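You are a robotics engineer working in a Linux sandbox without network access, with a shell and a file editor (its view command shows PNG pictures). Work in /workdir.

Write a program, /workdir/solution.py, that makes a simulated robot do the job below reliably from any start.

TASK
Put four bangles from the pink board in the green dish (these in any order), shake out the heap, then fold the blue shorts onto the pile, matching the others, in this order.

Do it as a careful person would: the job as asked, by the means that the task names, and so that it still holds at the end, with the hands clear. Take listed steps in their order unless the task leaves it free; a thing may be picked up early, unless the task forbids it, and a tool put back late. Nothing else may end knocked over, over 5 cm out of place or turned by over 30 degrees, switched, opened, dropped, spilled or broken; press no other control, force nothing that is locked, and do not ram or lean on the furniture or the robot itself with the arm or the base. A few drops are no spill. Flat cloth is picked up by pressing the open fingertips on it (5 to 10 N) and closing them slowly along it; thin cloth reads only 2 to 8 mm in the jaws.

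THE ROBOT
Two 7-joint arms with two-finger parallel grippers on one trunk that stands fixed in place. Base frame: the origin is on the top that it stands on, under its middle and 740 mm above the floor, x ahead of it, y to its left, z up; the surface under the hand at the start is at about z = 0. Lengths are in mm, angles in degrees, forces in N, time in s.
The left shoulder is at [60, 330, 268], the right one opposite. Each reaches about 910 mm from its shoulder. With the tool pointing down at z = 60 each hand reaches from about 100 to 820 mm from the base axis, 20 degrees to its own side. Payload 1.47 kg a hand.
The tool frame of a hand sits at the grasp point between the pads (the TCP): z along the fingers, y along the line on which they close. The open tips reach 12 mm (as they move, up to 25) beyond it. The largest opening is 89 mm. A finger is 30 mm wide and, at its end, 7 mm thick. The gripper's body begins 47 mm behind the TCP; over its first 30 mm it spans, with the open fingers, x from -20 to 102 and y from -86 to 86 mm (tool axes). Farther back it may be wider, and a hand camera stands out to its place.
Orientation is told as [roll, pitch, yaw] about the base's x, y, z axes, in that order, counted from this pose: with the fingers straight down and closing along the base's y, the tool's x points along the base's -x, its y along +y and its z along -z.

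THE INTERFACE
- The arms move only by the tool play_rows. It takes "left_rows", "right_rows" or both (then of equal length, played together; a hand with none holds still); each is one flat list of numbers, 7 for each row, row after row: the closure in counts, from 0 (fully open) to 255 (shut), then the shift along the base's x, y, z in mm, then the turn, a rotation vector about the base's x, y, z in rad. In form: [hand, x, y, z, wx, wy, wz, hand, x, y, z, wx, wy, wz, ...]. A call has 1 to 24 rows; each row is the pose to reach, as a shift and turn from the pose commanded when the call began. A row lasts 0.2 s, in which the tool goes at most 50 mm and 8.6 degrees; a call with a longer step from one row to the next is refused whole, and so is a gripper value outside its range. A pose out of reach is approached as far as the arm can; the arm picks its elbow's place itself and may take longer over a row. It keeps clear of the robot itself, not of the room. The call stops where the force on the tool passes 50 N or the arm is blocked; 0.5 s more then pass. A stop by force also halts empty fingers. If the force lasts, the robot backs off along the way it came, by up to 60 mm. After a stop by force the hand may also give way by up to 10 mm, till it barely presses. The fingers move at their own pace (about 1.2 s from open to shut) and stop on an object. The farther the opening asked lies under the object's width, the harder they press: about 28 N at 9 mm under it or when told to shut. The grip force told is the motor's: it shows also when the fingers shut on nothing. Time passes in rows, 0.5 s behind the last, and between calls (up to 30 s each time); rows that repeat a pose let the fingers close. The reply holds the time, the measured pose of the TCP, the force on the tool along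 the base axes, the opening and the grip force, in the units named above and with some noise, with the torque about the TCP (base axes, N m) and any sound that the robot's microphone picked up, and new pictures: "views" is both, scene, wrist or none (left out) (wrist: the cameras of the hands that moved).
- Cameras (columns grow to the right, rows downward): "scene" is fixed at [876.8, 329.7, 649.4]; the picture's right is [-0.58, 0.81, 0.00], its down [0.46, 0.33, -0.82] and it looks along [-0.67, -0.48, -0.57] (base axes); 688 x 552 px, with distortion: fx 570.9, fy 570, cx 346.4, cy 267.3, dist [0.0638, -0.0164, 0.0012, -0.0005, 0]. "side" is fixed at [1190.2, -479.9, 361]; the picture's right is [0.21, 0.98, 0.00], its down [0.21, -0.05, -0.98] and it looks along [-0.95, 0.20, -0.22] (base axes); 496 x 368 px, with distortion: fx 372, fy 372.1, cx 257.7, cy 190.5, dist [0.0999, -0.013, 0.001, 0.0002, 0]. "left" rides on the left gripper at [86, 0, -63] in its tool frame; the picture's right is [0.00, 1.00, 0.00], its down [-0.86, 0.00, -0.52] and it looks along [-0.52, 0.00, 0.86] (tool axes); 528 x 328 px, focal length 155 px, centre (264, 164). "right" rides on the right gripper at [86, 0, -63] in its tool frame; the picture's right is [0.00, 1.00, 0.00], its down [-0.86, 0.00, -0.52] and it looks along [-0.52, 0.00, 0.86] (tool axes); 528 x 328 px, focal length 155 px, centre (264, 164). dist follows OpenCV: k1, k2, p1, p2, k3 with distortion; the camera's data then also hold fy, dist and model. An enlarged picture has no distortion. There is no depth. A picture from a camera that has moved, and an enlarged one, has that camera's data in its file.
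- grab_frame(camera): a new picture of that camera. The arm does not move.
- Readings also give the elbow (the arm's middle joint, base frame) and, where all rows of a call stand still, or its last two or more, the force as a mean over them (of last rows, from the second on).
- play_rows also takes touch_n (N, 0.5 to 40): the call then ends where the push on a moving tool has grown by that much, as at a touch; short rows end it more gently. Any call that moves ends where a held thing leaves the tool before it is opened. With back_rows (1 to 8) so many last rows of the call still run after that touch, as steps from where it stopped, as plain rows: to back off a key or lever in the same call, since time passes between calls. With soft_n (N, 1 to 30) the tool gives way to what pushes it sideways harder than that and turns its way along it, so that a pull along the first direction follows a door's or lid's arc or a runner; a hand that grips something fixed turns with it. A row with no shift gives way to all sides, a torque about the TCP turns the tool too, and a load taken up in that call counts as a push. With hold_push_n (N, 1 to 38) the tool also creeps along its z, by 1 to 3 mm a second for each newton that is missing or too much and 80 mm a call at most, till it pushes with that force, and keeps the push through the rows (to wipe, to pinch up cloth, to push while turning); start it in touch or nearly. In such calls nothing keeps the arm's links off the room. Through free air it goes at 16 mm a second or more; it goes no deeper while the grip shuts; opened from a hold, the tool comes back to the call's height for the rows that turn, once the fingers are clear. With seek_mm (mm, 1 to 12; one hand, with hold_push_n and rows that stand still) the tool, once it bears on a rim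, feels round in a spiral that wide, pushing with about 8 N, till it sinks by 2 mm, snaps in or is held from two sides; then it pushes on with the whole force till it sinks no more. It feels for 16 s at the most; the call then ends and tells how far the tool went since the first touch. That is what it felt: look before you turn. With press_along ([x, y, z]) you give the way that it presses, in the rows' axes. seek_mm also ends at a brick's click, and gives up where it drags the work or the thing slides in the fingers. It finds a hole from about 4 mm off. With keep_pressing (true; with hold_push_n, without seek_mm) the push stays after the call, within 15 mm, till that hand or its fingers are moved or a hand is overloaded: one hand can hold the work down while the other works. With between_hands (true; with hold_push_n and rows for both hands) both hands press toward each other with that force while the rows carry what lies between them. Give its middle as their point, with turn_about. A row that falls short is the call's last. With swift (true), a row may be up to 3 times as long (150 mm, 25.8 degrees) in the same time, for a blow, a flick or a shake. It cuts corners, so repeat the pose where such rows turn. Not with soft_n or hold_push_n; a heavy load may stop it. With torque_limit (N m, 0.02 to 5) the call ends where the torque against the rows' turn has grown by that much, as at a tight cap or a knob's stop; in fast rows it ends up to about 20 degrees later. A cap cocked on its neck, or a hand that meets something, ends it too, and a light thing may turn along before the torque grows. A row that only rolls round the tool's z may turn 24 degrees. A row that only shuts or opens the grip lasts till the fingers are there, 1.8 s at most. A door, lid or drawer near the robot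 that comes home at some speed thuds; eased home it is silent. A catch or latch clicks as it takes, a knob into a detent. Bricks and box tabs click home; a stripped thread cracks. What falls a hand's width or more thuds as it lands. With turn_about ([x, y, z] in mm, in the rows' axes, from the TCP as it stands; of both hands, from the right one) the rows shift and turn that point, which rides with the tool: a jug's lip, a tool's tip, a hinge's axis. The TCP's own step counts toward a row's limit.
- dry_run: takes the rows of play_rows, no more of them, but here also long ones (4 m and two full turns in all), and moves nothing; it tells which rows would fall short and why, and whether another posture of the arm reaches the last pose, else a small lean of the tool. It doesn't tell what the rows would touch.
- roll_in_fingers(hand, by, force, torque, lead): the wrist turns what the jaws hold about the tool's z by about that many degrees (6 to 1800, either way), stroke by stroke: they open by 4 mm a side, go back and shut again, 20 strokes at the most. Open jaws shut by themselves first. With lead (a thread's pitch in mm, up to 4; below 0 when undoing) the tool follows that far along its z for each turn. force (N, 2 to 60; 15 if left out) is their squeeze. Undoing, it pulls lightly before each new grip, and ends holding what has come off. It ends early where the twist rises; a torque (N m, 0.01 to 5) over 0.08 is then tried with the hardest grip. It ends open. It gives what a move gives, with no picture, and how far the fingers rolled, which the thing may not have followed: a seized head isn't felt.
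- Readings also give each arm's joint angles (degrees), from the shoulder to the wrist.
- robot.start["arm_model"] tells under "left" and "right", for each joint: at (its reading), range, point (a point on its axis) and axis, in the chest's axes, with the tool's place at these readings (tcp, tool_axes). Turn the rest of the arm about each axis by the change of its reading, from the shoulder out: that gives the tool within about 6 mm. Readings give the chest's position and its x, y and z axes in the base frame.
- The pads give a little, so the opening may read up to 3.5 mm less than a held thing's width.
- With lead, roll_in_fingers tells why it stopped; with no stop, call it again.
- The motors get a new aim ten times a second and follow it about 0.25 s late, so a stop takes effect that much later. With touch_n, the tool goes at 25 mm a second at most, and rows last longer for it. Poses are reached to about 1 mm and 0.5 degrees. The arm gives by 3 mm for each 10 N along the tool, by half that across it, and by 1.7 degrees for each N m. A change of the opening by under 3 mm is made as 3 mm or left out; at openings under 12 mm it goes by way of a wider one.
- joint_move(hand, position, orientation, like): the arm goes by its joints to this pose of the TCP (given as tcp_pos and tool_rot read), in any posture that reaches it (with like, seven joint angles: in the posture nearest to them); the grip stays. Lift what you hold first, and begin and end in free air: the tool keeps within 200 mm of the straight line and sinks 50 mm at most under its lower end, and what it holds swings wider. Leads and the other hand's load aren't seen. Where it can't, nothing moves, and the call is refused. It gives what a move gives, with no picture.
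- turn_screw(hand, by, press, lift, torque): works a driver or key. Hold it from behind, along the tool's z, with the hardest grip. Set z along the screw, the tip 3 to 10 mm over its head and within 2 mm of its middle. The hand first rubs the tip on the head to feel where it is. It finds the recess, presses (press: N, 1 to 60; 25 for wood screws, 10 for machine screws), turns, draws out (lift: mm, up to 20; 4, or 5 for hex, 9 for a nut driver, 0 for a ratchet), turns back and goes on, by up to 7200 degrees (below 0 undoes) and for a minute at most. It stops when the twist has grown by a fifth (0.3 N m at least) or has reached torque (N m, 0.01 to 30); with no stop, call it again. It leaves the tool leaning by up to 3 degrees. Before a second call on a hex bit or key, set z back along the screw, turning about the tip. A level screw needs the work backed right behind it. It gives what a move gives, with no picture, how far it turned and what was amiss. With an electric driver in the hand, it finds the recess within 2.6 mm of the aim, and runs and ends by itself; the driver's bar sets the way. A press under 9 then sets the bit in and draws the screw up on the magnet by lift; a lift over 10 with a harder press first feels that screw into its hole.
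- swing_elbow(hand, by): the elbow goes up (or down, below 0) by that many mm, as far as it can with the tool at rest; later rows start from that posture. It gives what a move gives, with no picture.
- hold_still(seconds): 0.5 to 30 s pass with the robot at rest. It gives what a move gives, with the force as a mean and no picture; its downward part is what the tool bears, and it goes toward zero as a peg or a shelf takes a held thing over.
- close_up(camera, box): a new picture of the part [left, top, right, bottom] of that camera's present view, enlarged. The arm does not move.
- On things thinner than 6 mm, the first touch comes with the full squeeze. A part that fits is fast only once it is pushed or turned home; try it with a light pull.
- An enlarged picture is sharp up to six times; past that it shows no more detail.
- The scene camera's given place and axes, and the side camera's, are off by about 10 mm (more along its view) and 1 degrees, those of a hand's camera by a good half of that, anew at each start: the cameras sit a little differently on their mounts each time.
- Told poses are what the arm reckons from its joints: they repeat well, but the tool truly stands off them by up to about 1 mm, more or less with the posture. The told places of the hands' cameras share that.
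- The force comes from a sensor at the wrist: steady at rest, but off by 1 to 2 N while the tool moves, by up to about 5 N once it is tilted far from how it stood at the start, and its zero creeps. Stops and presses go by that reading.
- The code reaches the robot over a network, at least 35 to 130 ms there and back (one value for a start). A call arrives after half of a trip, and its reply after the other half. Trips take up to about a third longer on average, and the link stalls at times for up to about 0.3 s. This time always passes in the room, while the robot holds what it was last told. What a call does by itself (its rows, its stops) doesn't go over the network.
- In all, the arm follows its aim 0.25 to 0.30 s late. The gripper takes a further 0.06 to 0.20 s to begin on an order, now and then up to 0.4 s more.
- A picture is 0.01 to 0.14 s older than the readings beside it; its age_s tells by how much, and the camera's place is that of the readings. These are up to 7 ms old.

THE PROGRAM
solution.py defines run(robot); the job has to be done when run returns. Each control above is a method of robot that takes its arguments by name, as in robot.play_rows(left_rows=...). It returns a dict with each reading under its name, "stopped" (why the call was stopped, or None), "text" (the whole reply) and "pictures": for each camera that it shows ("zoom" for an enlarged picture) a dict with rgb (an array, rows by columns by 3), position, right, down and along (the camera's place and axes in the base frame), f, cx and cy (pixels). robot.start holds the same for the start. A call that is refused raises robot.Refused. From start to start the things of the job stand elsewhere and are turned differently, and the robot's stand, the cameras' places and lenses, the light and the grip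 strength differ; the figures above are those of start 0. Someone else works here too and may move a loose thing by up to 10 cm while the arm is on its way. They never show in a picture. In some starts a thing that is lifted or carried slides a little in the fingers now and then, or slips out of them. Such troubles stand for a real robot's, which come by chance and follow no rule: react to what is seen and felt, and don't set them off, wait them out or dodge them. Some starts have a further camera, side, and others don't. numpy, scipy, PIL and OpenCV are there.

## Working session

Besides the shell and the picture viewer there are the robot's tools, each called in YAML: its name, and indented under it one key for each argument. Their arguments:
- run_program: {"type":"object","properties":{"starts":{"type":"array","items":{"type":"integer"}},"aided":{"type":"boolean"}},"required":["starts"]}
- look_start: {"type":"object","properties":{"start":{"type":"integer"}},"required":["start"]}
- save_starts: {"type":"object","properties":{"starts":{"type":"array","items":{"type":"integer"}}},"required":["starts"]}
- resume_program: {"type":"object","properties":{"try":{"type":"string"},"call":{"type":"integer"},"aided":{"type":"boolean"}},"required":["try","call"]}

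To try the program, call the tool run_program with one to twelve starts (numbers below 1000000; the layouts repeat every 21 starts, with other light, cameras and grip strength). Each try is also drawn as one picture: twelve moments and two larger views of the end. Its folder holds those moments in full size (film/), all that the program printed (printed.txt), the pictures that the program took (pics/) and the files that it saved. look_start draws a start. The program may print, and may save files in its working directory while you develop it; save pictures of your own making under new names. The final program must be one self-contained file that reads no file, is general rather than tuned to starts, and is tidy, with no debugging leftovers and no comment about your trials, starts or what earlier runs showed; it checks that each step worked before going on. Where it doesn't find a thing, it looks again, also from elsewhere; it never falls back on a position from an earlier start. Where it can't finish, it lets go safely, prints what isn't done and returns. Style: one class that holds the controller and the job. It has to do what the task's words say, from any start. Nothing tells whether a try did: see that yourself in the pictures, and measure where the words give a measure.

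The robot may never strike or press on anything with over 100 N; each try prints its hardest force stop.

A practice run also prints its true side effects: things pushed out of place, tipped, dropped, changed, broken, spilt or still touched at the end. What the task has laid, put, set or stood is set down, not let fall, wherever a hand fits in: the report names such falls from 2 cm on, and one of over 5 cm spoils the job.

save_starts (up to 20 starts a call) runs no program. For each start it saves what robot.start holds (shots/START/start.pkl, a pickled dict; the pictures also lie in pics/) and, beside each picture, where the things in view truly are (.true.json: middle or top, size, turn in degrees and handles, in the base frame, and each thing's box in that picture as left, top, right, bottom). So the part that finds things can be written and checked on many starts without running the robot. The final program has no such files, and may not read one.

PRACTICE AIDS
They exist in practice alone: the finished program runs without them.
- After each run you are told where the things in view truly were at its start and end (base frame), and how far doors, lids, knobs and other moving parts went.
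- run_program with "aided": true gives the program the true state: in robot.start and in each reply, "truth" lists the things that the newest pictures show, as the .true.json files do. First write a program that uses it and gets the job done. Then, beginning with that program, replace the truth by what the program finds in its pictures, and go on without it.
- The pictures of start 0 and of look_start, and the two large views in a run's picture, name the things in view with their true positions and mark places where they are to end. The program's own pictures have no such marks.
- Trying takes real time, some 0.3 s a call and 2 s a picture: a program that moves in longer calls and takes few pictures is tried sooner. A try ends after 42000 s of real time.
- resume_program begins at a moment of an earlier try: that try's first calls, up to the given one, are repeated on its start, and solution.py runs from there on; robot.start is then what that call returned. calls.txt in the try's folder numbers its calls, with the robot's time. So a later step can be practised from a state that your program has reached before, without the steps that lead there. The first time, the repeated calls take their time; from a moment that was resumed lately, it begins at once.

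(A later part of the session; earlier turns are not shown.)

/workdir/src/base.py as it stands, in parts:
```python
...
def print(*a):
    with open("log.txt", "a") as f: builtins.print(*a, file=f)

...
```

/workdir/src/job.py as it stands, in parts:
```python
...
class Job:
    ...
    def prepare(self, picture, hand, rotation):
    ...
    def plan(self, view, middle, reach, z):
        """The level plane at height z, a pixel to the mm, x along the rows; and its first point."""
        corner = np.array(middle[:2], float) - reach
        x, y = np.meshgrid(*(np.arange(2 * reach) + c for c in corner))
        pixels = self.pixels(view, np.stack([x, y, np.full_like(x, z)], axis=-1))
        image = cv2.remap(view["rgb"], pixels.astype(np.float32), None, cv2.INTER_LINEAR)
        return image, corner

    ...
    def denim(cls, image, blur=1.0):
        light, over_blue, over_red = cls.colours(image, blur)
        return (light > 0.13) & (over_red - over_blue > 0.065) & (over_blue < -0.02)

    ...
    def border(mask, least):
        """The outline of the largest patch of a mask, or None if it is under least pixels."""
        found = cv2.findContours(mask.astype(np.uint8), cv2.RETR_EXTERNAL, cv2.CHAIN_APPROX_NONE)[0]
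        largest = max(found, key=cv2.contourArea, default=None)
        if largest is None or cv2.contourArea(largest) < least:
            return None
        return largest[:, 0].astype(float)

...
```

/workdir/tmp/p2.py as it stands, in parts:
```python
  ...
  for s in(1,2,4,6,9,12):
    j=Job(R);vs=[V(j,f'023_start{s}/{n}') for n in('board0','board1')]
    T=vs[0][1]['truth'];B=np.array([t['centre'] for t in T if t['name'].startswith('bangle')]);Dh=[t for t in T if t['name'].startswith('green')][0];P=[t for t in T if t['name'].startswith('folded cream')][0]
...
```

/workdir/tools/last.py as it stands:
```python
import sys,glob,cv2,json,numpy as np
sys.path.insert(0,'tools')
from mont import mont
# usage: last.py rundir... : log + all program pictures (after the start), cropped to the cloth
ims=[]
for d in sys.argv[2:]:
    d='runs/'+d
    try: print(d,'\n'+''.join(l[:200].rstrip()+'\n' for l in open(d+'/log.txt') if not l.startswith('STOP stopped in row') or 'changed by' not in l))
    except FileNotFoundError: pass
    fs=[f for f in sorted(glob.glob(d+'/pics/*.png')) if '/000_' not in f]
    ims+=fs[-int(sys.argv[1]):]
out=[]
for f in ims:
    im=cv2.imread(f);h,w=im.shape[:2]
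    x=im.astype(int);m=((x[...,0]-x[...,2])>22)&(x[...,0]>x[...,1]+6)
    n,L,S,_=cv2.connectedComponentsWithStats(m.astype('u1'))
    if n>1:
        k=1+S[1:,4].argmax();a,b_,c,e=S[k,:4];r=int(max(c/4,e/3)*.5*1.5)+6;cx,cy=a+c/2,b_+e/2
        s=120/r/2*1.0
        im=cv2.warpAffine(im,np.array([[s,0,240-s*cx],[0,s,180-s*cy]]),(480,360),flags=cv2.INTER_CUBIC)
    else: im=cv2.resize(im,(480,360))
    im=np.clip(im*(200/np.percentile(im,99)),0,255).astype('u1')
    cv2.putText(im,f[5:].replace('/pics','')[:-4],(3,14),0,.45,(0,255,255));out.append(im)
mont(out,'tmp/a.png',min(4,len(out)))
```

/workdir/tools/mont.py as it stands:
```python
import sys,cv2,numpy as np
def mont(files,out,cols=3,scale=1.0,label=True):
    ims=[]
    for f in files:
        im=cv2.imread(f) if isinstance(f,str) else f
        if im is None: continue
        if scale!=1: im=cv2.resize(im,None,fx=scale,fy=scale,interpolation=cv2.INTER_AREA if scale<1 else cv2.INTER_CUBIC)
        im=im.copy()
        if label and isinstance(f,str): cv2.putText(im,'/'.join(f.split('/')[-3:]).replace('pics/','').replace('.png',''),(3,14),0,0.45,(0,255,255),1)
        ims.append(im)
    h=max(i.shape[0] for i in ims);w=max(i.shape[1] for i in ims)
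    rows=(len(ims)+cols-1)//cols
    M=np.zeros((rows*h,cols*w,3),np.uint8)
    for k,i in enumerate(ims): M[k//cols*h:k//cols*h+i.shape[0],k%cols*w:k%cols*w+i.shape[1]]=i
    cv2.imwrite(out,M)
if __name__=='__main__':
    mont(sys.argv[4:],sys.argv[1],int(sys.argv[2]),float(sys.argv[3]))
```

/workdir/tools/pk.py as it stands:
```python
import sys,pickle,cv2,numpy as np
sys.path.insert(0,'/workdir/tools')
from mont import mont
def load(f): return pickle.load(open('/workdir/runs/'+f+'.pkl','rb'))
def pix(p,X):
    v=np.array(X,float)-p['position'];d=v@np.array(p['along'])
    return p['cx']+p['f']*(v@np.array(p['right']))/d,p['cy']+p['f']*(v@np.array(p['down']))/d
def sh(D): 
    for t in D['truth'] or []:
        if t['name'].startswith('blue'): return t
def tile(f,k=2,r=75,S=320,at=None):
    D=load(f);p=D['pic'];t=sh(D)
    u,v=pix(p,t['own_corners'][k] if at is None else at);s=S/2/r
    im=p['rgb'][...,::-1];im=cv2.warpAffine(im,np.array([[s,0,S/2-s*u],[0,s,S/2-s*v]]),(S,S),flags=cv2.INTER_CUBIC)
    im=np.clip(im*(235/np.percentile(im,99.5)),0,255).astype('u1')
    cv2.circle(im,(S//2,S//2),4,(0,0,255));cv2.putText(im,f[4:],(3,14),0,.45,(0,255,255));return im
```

View /workdir/start0/pics/000_scene.png

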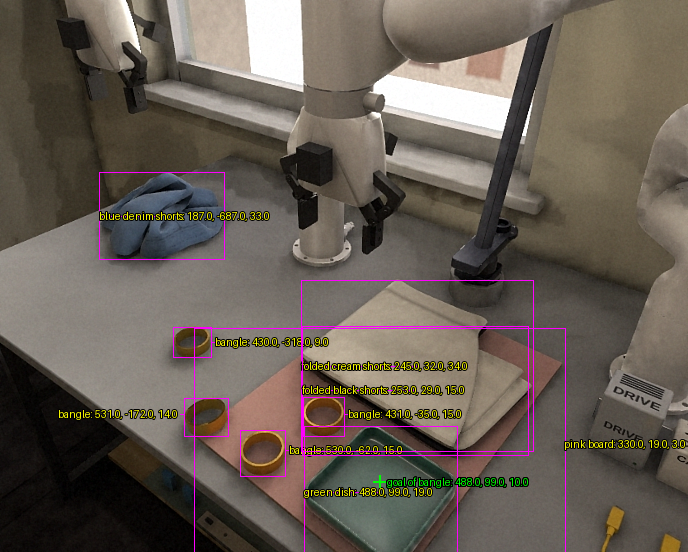

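```bash
cd /workdir; python3 tools/ortho.py 023_start6/flat,400,-400,5 023_start6/halved,380,-330,5 023_start6/board2,330,-50,40; cat runs/023_start6/log.txt | cut -c1-220 | tail -50
```

```text
bangle t=18.1 | r p[397, -292, 32] f[-0.2, -0.2, 0.0] g8.5/28 q[-2, 0, 8, 156, 0, 24, 49]
STOP stopped in row 2 (right hand): the force on the tool changed by as muc
set t=26.0 | r p[493, 187, 42] f[0.0, -0.2, 0.4] g8.5/28 q[39, 55, 18, 68, -17, 60, 100]
bangle t=34.0 | r p[552, -65, 38] f[0.1, -0.2, 0.1] g8.5/27 q[-1, 37, 32, 106, -27, 46, -2]
STOP stopped in row 2 (right hand): the force on the tool changed by as muc
set t=40.8 | r p[463, 186, 42] f[0.3, -0.1, 0.2] g8.5/28 q[31, 54, 32, 75, -29, 59, 19]
bangle t=48.6 | r p[418, 47, 37] f[0.3, -0.3, 0.2] g7.9/28 q[13, 31, 35, 116, -27, 41, 17]
STOP stopped in row 3 (right hand): the force on the tool changed by as muc
set t=53.3 | r p[495, 156, 41] f[0.0, -0.2, 0.4] g7.9/28 q[28, 53, 30, 77, -28, 58, 15]
bangle t=61.0 | r p[582, 75, 38] f[0.5, 0.0, 0.0] g8.5/28 q[28, 51, 14, 74, -13, 56, 87]
STOP stopped in row 3 (right hand): the force on the tool changed by as muc
set t=65.7 | r p[464, 156, 42] f[-0.3, 0.0, 0.3] g8.5/28 q[39, 45, 14, 85, -13, 52, 100]
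bangles [[509, 206, 19], [443, 203, 19], [512, 141, 19], [447, 139, 19]] dish [479.0, 171.0, 19.0]
STOP stopped in row 9 (right hand): the arm was blocked (forearm on somethi
STOP stopped in row 3 (right hand): the arm was blocked (forearm on somethi
pinched (touch 38) t=92.3 | r p[-10, -703, 29] f[0.3, -1.3, 6.4] g4.0/3 q[-8, -79, -91, 141, -85, 80, -67]
hung t=99.2 | r p[350, -421, 655] f[-0.4, -0.1, -3.3] g2.9/28 q[-4, -19, -11, 64, 2, 113, 56]
hang own [[328, -421, 205], [373, -553, 12], [266, -358, 291], [338, -388, 624]] neck [289, -411, 434] open 0.15 top 638.0 box [[402, -360, 174], [266, -358, 291], [266, -574, 166], [391, -572, 26]]
hang own [[355, -402, 205], [369, -515, 7], [301, -331, 289], [339, -387, 624]] neck [305, -396, 430] open 0.14 top 638.0 box [[442, -356, 180], [301, -331, 289], [260, -504, 151], [377, -540, 21]]
pre own [[341, -411, 205], [353, -536, 10], [291, -338, 289], [339, -387, 624]] neck [299, -399, 432] open 0.14 top 638.0 box [[443, -396, 149], [291, -338, 289], [248, -526, 157], [363, -560, 25]]
closed t=111.0 | l p[291, -350, 301] f[0.9, -0.4, -0.8] g0.0/20 q[68, 21, 0, 102, 133, 30, -141]
closed own [[338, -422, 204], [373, -533, 10], [267, -369, 289], [337, -389, 624]] neck [292, -416, 433] open 0.14 top 638.0 box [[426, -371, 158], [267, -369, 289], [269, -547, 157], [387, -554, 24]]
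pre own [[341, -416, 204], [396, -525, 8], [270, -359, 289], [337, -389, 624]] neck [293, -415, 432] open 0.14 top 638.0 box [[412, -545, 23], [414, -345, 178], [270, -359, 289], [292, -554, 155]]
closed t=119.6 | l p[270, -371, 301] f[0.6, -0.3, -0.6] g2.0/28 q[69, 23, 2, 98, 136, 27, -144]
closed own [[332, -436, 204], [413, -518, 9], [271, -388, 297], [336, -390, 624]] neck [283, -426, 437] open 0.13 top 638.0 box [[434, -533, 23], [450, -381, 102], [265, -380, 353], [314, -563, 154]]
stretched t=125.8 | l p[419, -282, 528] f[0.7, -4.2, -2.5] g2.0/28 q[59, 25, -11, 56, 39, 62, -46] | r p[420, -655, 530] f[-0.3, 4.3, -1.1] g2.9/28 q[9, -21, -40, 93, -12, 73, -33]
shaken t=128.1 | l p[419, -282, 529] f[1.0, -3.9, -2.4] g2.0/28 q[60, 25, -14, 56, 41, 63, -48] | r p[420, -656, 530] f[-0.5, 4.1, -0.8] g2.9/28 q[11, -21, -41, 93, -13, 73, -32]
two own [[487, -673, 79], [440, -250, 60], [419, -295, 517], [395, -665, 495]] neck [382, -473, 458] open 0.16 top 532.0 box [[507, -709, 198], [469, -250, 66], [411, -236, 165], [395, -665, 495]]
lay t=130.6 | l p[658, -223, 499] f[0.8, -6.6, -2.4] g2.0/28 q[54, 38, -22, 54, 41, 28, -50] | r p[609, -589, 501] f[1.0, 5.0, -0.7] g2.9/28 q[17, 4, -46, 83, 9, 60, -50]
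lay t=132.4 | l p[674, -223, 301] f[0.7, -8.1, -2.3] g2.0/28 q[43, 43, 4, 70, 64, 3, -87] | r p[623, -591, 300] f[1.0, 6.8, -0.4] g2.9/28 q[15, 7, -42, 113, 17, 28, -58]
lay t=134.8 | l p[454, -190, 133] f[0.7, -7.0, -2.2] g2.0/28 q[38, 28, 21, 110, 82, 2, -108] | r p[400, -564, 130] f[2.5, 6.7, -0.4] g2.9/28 q[12, -11, -49, 145, -4, 34, -64]
lay t=136.8 | l p[235, -159, 46] f[1.1, -4.4, -0.8] g2.0/28 q[77, 21, -4, 126, 144, 9, -159] | r p[179, -531, 40] f[1.8, 4.4, 0.3] g2.3/28 q[-24, -29, -48, 174, -41, 33, -67]
flat own [[575, -710, 29], [640, -190, -90], [235, -170, 27], [149, -528, 3]] neck [195, -347, 2] open 0.88 top 39.0 box [[660, -205, -74], [238, -168, 17], [148, -537, 8], [581, -718, 18]]
crotch [467, -408, 0] 171.52721672242376
A [236, -356, 0] B [487, -412, 0] th -12.55185519040787
STOP stopped in row 6 (left hand): the force on the tool changed by as much
pinched (touch 18) t=153.3 | l p[238, -358, 30] f[1.2, -0.5, 7.8] g7.9/27 q[66, 67, 22, 48, -22, 67, 70]
STOP stopped in row 5 (right hand): the force on the tool changed by as muc
pinched (touch 17) t=171.1 | r p[488, -413, 28] f[-1.1, -0.1, 7.0] g7.2/13 q[-6, 15, -5, 136, 2, 29, 0]
both t=171.1 | l p[234, -355, 33] f[1.9, 0.5, -0.1] g6.8/24 q[44, 54, 33, 95, -20, 10, 65] | r p[488, -413, 28] f[-1.1, -0.1, 7.0] g7.2/13 q[-6, 15, -5, 136, 2, 29, 0]
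h t=173.2 | l p[250, -326, 179] f[0.4, 0.7, -1.5] g6.8/24 q[26, 38, 50, 105, -12, 16, 60] | r p[500, -381, 177] f[0.0, 0.0, -1.7] g6.8/12 q[-3, -2, -4, 128, 0, 54, 6]
h t=176.2 | l p[262, -160, 371] f[0.1, 0.8, -1.1] g6.8/24 q[-47, 26, 118, 117, -5, 46, 57] | r p[512, -216, 370] f[-0.3, -0.1, -2.2] g6.8/12 q[6, -2, 8, 96, 0, 86, 26]
hang own [[587, -302, 76], [626, -262, 88], [230, -136, 206], [206, -189, 202]] neck [225, -148, 376] open 0.17 top 382.0 box [[597, -147, 271], [228, -131, 215], [207, -203, 209], [609, -309, 208]]
h t=177.4 | l p[256, -130, 344] f[0.5, 0.5, -1.3] g6.8/24 q[-53, 28, 123, 121, -9, 49, 60] | r p[507, -185, 345] f[-0.3, -0.1, -2.4] g6.8/12 q[8, -2, 10, 100, 0, 82, 30]
h t=181.4 | l p[246, -330, 131] f[0.2, 0.5, -0.6] g6.8/23 q[37, 44, 43, 92, -23, 34, 67] | r p[493, -398, 130] f[0.0, 0.4, -0.4] g6.8/11 q[-7, 5, -14, 130, 39, 55, -32]
h t=183.3 | l p[246, -385, 43] f[0.4, 0.0, 1.5] g6.8/23 q[51, 62, 35, 68, -26, 42, 64] | r p[489, -467, 42] f[-0.6, 0.7, 0.0] g6.8/12 q[-24, 30, -16, 119, 58, 71, -61]
laid own [[579, -321, 2], [632, -268, -58], [213, -278, 39], [193, -306, 15]] neck [210, -370, 49] open 0.39 top 55.0 box [[655, -274, -42], [213, -277, 29], [197, -415, 7], [636, -475, -3]]
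halved own [[579, -321, 2], [634, -268, -57], [214, -284, 42], [193, -307, 15]] neck [196, -456, 34] open 0.44 top 48.0 box [[636, -474, -6], [656, -274, -41], [214, -280, 33], [193, -462, 15]]
```

View /workdir/tmp/a.png

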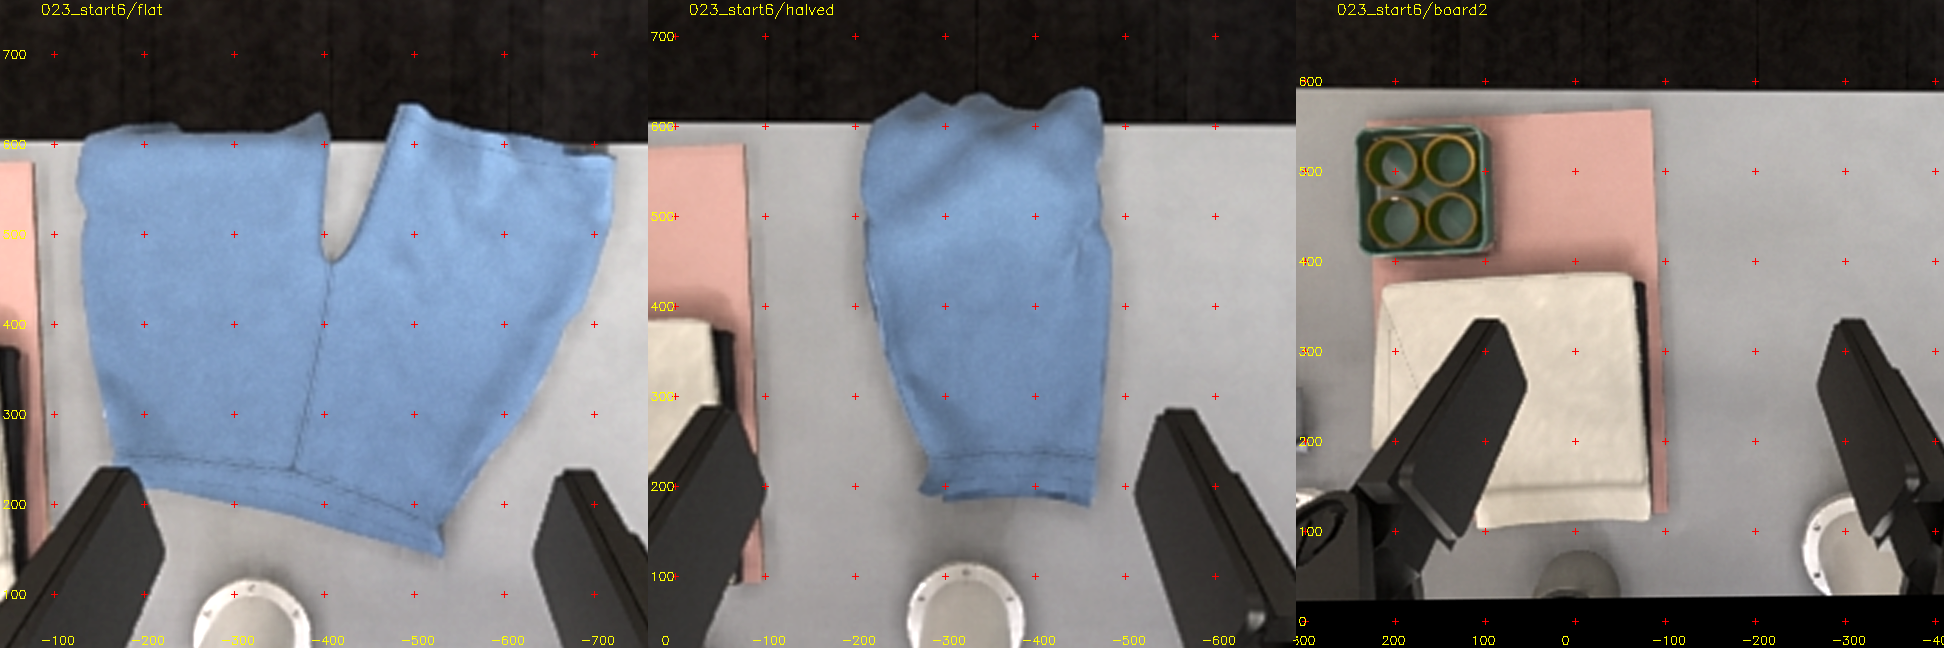

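```bash
cd /workdir; cat > tmp/t.py <<'E'
import json,glob,pickle,sys,numpy as np
I=lambda a: np.array(a).round().astype(int).tolist()
for s in range(20):
    T={};B=[]
    for f in glob.glob(f'shots/{s}/pics/*.true.json'):
        for t in json.load(open(f))['things']:
            if t['name']=='bangle':
                if t['centre'] not in [b['centre'] for b in B]: B.append(t)
            else: T[t['name']]=t
    h=T['blue denim shorts'];d=T['green dish'];p=T['folded cream shorts']
    print(s,'W1',I(h['own_corners'][3][:2]),'dish',I(d['centre'][:2]),int(np.hypot(d['centre'][0]-60,d['centre'][1]+330)),'pile',I(p['centre'][:2]),p['yaw']-90,[I(b['centre'][:2]) for b in B])
E
python3 tmp/t.py
cat > tmp/t2.py <<'E'
import sys;sys.path[:0]=['/workdir/tools']
from pk import *
import os
ims=[]
for s in (1,2,6,12):
    for n in ('hang0','hang1','hang2','pre0'):
        f=f'023_start{s}/{n}'
        if os.path.exists('runs/'+f+'.pkl'):
            D=load(f);im=D['pic']['rgb'][...,::-1].copy();t=sh(D)
            if t:
              for k,c in enumerate(t['own_corners']):
                u,v=pix(D['pic'],c);cv2.circle(im,(int(u),int(v)),3,[(0,255,0),(255,255,0),(0,0,255),(0,255,255)][k])
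            im=im[:,84:444].copy();cv2.putText(im,f[4:],(3,14),0,.45,(0,255,255));ims.append(im)
mont(ims,'tmp/a.png',4)
E
python3 tmp/t2.py
```

```text
0 W1 [64, -624] dish [488, 99] 605 pile [245, 32] -2.0 [[531, -172], [431, -35], [530, -62], [430, -318]]
1 W1 [114, -652] dish [471, 159] 638 pile [232, 80] 0.0 [[553, -103], [424, -61], [507, 18], [421, 22]]
2 W1 [117, -763] dish [486, -1] 538 pile [249, -86] 2.0 [[571, -136], [531, -223], [472, -364], [439, -139]]
3 W1 [5, -715] dish [482, 121] 617 pile [241, 52] -2.0 [[527, -122], [543, -23], [427, -14], [426, -96]]
4 W1 [-8, -598] dish [464, 177] 648 pile [232, 79] 5.0 [[429, -249], [521, -43], [425, 36], [547, 45]]
5 W1 [72, -692] dish [477, 178] 657 pile [240, 92] 2.0 [[516, 38], [522, -45], [401, -269], [430, 39]]
6 W1 [-40, -708] dish [479, 171] 653 pile [245, 77] 4.0 [[564, 55], [533, -49], [414, -273], [438, 31]]
7 W1 [67, -679] dish [480, 144] 633 pile [240, 70] -1.0 [[428, -74], [536, -79], [427, 8], [526, 16]]
8 W1 [-11, -721] dish [459, 86] 576 pile [232, -22] 8.0 [[426, -56], [517, -38], [544, -143], [395, -342]]
9 W1 [69, -688] dish [462, 159] 633 pile [232, 58] 6.0 [[518, -243], [425, 18], [550, -99], [511, 22]]
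10 W1 [64, -775] dish [497, 123] 629 pile [258, 44] 0.0 [[412, -311], [447, -14], [537, -101], [546, -4]]
11 W1 [93, -800] dish [461, 50] 552 pile [229, -47] 5.0 [[462, -340], [547, -88], [421, -91], [550, -183]]
12 W1 [122, -725] dish [495, 10] 552 pile [254, -65] 0.0 [[531, -229], [419, -339], [582, -120], [442, -126]]
13 W1 [3, -608] dish [458, 147] 621 pile [232, 36] 8.0 [[427, 5], [528, -69], [482, -272], [531, 19]]
14 W1 [-2, -693] dish [472, 26] 544 pile [230, -41] -3.0 [[415, -108], [448, -338], [544, -106], [542, -221]]
15 W1 [84, -802] dish [475, 39] 555 pile [239, -47] 2.0 [[551, -183], [479, -325], [515, -100], [429, -100]]
16 W1 [146, -605] dish [467, 179] 651 pile [236, 80] 5.0 [[429, 38], [515, 42], [413, -258], [557, -37]]
17 W1 [102, -750] dish [479, 94] 596 pile [243, 6] 3.0 [[439, -127], [527, -128], [520, -45], [434, -45]]
18 W1 [65, -737] dish [497, 21] 560 pile [259, -59] 1.0 [[539, -202], [534, -119], [443, -331], [448, -116]]
19 W1 [140, -675] dish [486, 108] 610 pile [248, 26] 1.0 [[524, -32], [399, -304], [528, -115], [438, -30]]
```

View /workdir/tmp/a.png

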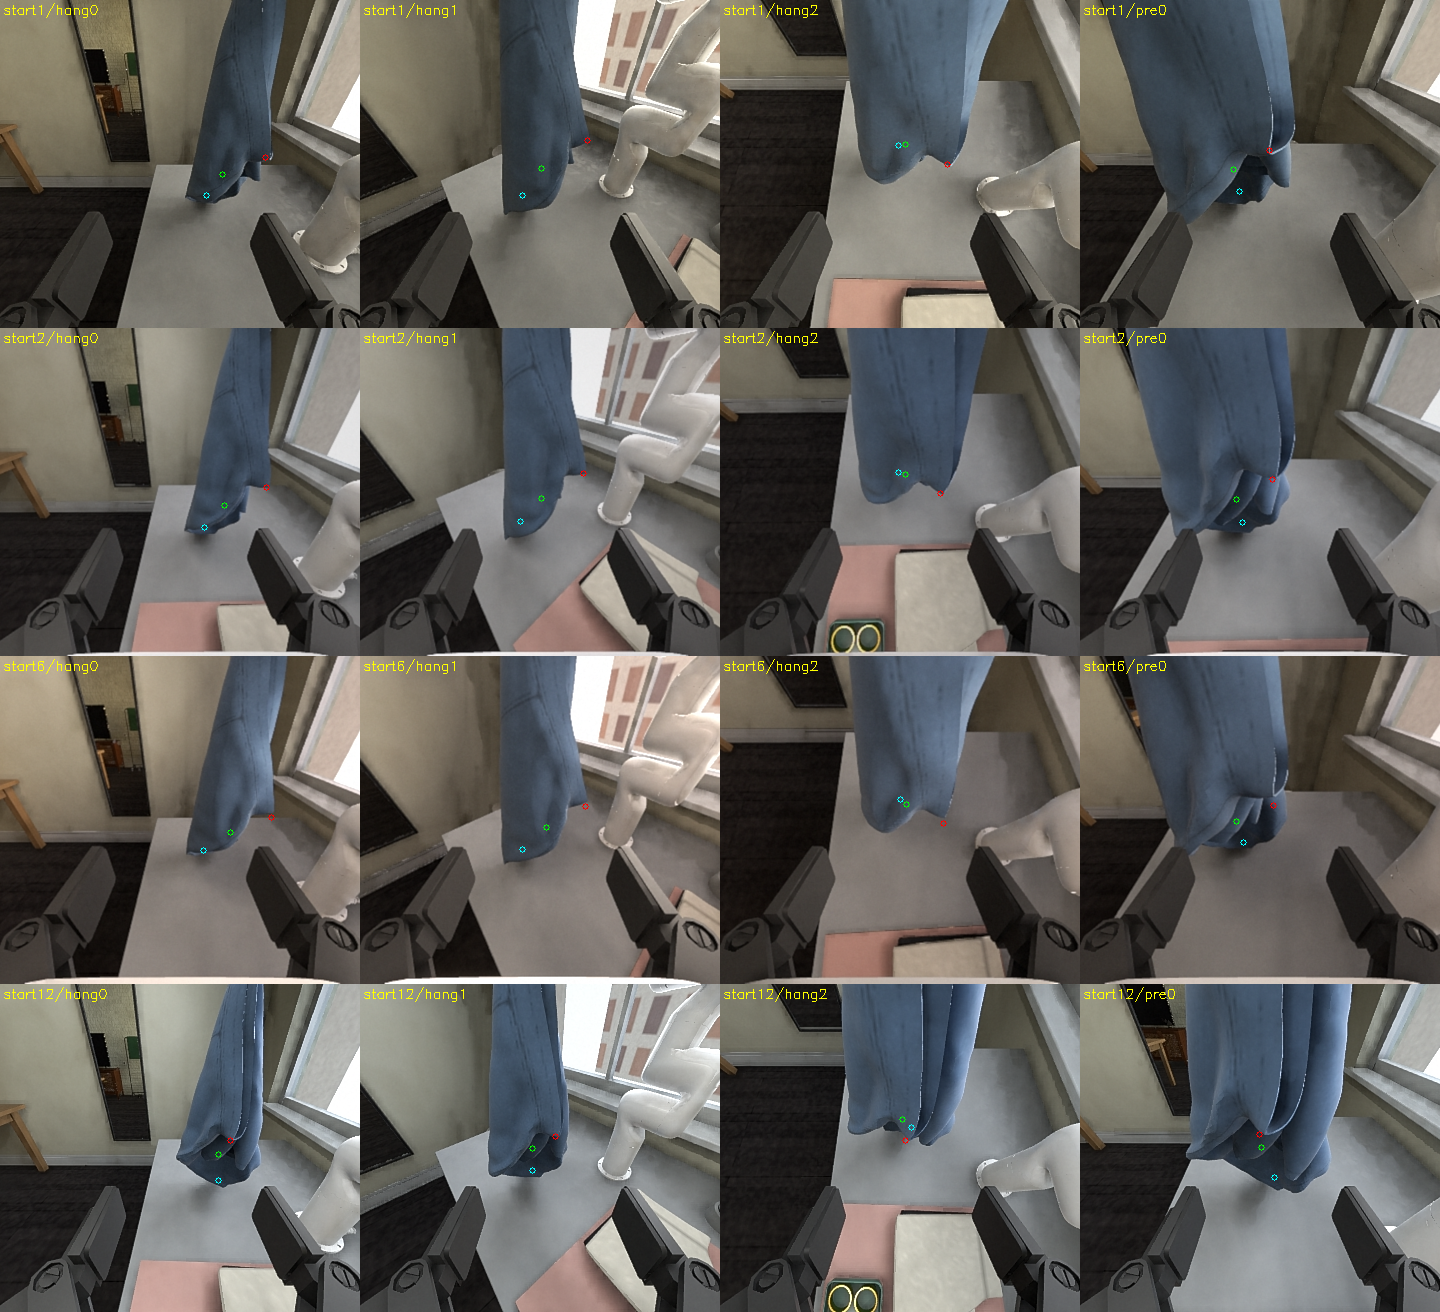

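```bash
cd /workdir; cat > tmp/t2.py <<'E'
import sys;sys.path[:0]=['/workdir/tools','/workdir/src']
from pk import *
from ortho import ortho
from job import *
class R: start={}
ims=[]
for s in (1,2,4,6,9,12):
    D=load(f'023_start{s}/heap');t=sh(D);W=np.array(t['own_corners'][3])
    print(s,D['pose']['right'][0],W)
    j=Job(R);v=j.prepare(D['pic'],'right',D['pose']['right'][1])
    im,c=j.plan(v,W+[80,0,0],200,8)
    o=j.border(j.denim(im),3000)
    im=np.clip(im[...,::-1]*170,0,255).astype('u1')
    for p in o[::3]: im[int(p[1]),int(p[0])]=(0,255,255)
    cv2.circle(im,tuple((W[:2]-c).astype(int).tolist()),3,(0,0,255))
    ims.append(im[::-1].copy())
mont(ims,'tmp/a.png',3)
E
python3 tmp/t2.py
```

```text
1 [ 182.9 -654.6  259.6] [ 114. -652.    6.]
2 [ 187.1 -762.7  260.4] [ 117. -763.    6.]
4 [  76.7 -595.7  260.2] [  -8. -598.    6.]
6 [  76.  -672.5  256.7] [ -40. -708.    6.]
9 [ 138.3 -689.2  260.3] [  69. -688.    6.]
12 [ 188.6 -737.8  260.9] [ 122. -725.    6.]
```

View /workdir/tmp/a.png

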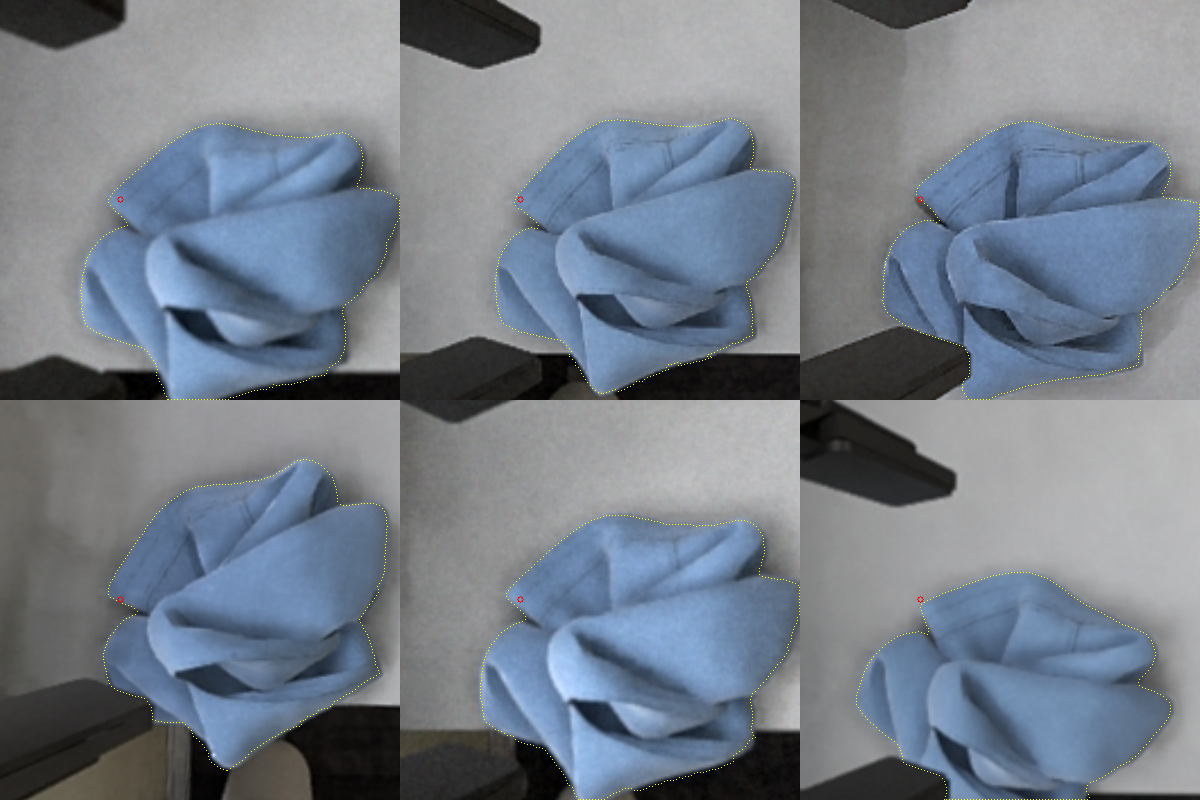

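```bash
cd /workdir; cut -c1-250 runs/019_start1/log.txt | tail -14; ls runs/019_start1/pics | grep png | tail -8; cat runs/019_start1/solution.py | tail -22; python3 - <<'E'
import json
for t in json.load(open('/workdir/shots/1/pics/000_scene.true.json'))['things']:
    if 'shorts' in t['name']: print(t)
E
python3 tools/last.py 4 019_start1 >/dev/null
```

```text
STOP stopped in row 6 (left hand): the force on the tool changed by as much
STOP stopped in row 5 (right hand): the force on the tool changed by as muc
pinched t=106.5 | l p[450, -228, 32] f[-0.4, -1.9, 6.7] g13.7/25 q[46, 56, 14, 67, -14, 58, -28] | r p[451, -392, 37] f[-0.8, 1.1, 8.4] g14.1/18 q[-26, 8, 16, 145, -5, 28, 85]
up t=110.1 | l p[428, -213, 316] f[0.7, -17.8, -0.9] g9.2/28 q[54, 51, 8, 27, -6, 102, -33] | r p[431, -389, 325] f[-0.6, 17.8, -2.4] g10.7/28 q[-25, -20, 13, 120, 5, 80, 76]
hang own [[496, -230, 139], [473, -156, 121], [425, -221, 43], [362, -228, 73]] neck [415, -392, 46] open 0.11 top 337.0 box [[504, -399, 195], [458, -142, 171], [404, -150, 300], [396, -389, 49]]
lay t=113.6 | l p[214, 116, 355] f[-0.1, -20.1, -2.2] g9.2/28 q[45, -36, 2, 127, 8, 96, -43] | r p[211, -63, 359] f[0.0, 20.1, -1.1] g10.4/28 q[-11, -44, 41, 119, 31, 105, 116]
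lay t=116.5 | l p[106, 118, 335] f[0.2, -17.4, -2.6] g9.2/28 q[48, -45, 6, 136, 20, 101, -36] | r p[106, -62, 335] f[-0.1, 17.5, -0.8] g10.0/28 q[-2, -52, 38, 127, 40, 115, 121]
lay t=118.1 | l p[104, 117, 300] f[-0.2, -12.8, -2.3] g9.2/27 q[48, -46, 7, 142, 21, 96, -37] | r p[103, -61, 300] f[0.1, 13.0, -0.7] g10.0/28 q[-2, -55, 41, 133, 42, 112, 119]
lay t=122.2 | l p[354, 116, 73] f[-1.6, -4.3, 2.9] g9.2/28 q[34, 31, -11, 108, 22, 91, -78] | r p[353, -59, 74] f[-2.7, 6.5, 7.5] g10.7/28 q[-12, 48, 50, 102, -4, 86, 132]
laid own [[208, 107, 49], [176, 178, 45], [81, 120, 61], [110, 106, 92]] neck [78, -58, 61] open 0.3 top 102.0 box [[353, -80, 71], [350, 181, 84], [81, 120, 61], [78, -58, 61]]
end own [[208, 107, 49], [176, 178, 45], [80, 121, 60], [106, 110, 88]] neck [77, -58, 58] open 0.31 top 97.0 box [[356, -77, 68], [353, 185, 78], [80, 121, 60], [77, -58, 58]]
080_side.png
081_scene.png
085_side.png
086_scene.png
089_scene.png
090_scene.png
096_right.png
097_scene.png
    def both(s, z, t, **kw):
        p = o + u * s + [0, 0, z]
        b.move(left=(p + n * w, aim(180 + yaw, t, 90 + yaw)), right=(p, aim(180 + yaw, t, 90 + yaw)), **kw); b.say("lay")
    both(120, L + 80, 10, step=35)
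    both(12, L + 60, 20, step=20, hold=5); b.snap("side"); b.snap("scene")
    both(12, L + 25, 20, step=15)
    both(L - 12, 72, tilt, step=22, hold=1); b.snap("scene"); b.show("laid")
    b.still({h: [counts(36)] for h in HANDS})
    d = aim(180 + yaw, tilt, 90)[:, 2]
    b.move(**{h: (b.pos(h) + u * 55 + [0, 0, 25], None) for h in HANDS}, step=15)
    b.move(left=([400, 330, 300], ori(0, 0, 90)), right=(b.pos("right") + [0, 0, 150], None), step=45)
    top(b, (230, c[1]), "end", z=330); b.snap("scene")
def run(robot):
    b = Bot(robot)
    pile = {"centre": [232., 80., 34.], "yaw": 90}
    R = ori(0, 0, 90)
    b.move(left=([450, -60, 200], R, counts(85)), right=([450, -395, 150], R, counts(85)), step=48, turn=8.3)
    pinch2(b, (450, -225), (450, -392), R, R)
    b.move(left=([430, -225, 200], R), right=([430, -395, 200], R), step=35)
    b.move(left=([430, -205, 360], R), right=([430, -395, 360], R), step=35, hold=2); b.say("up")
    b.snap("side"); b.show("hang")
    onto_pile(b, pile, 20)
{'name': 'blue denim shorts', 'centre': [241.0, -706.0, 33.0], 'corners': [[390.0, -655.0, 15.0], [184.0, -585.0, 5.0], [84.0, -774.0, 4.0], [340.0, -809.0, 6.0]], 'top_z': 113.0, 'own_corners': [[173.0, -774.0, 1.0], [288.0, -748.0, 1.0], [290.0, -682.0, 3.0], [114.0, -652.0, 6.0]], 'lies_open': 0.24, 'neck': [272.0, -606.0, 1.0], 'box': [34, 242, 176, 349]}
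{'name': 'folded cream shorts', 'centre': [232.0, 80.0, 34.0], 'size': [319.0, 280.0, 19.0], 'yaw': 90.0, 'tilt': 0, 'foot_top_z': [25.0, 43.0], 'box': [398, 221, 564, 310]}
{'name': 'folded black shorts', 'centre': [242.0, 81.0, 15.0], 'size': [319.0, 280.0, 19.0], 'yaw': 88.0, 'tilt': 0, 'foot_top_z': [4.0, 26.0], 'box': [396, 229, 555, 313]}
```

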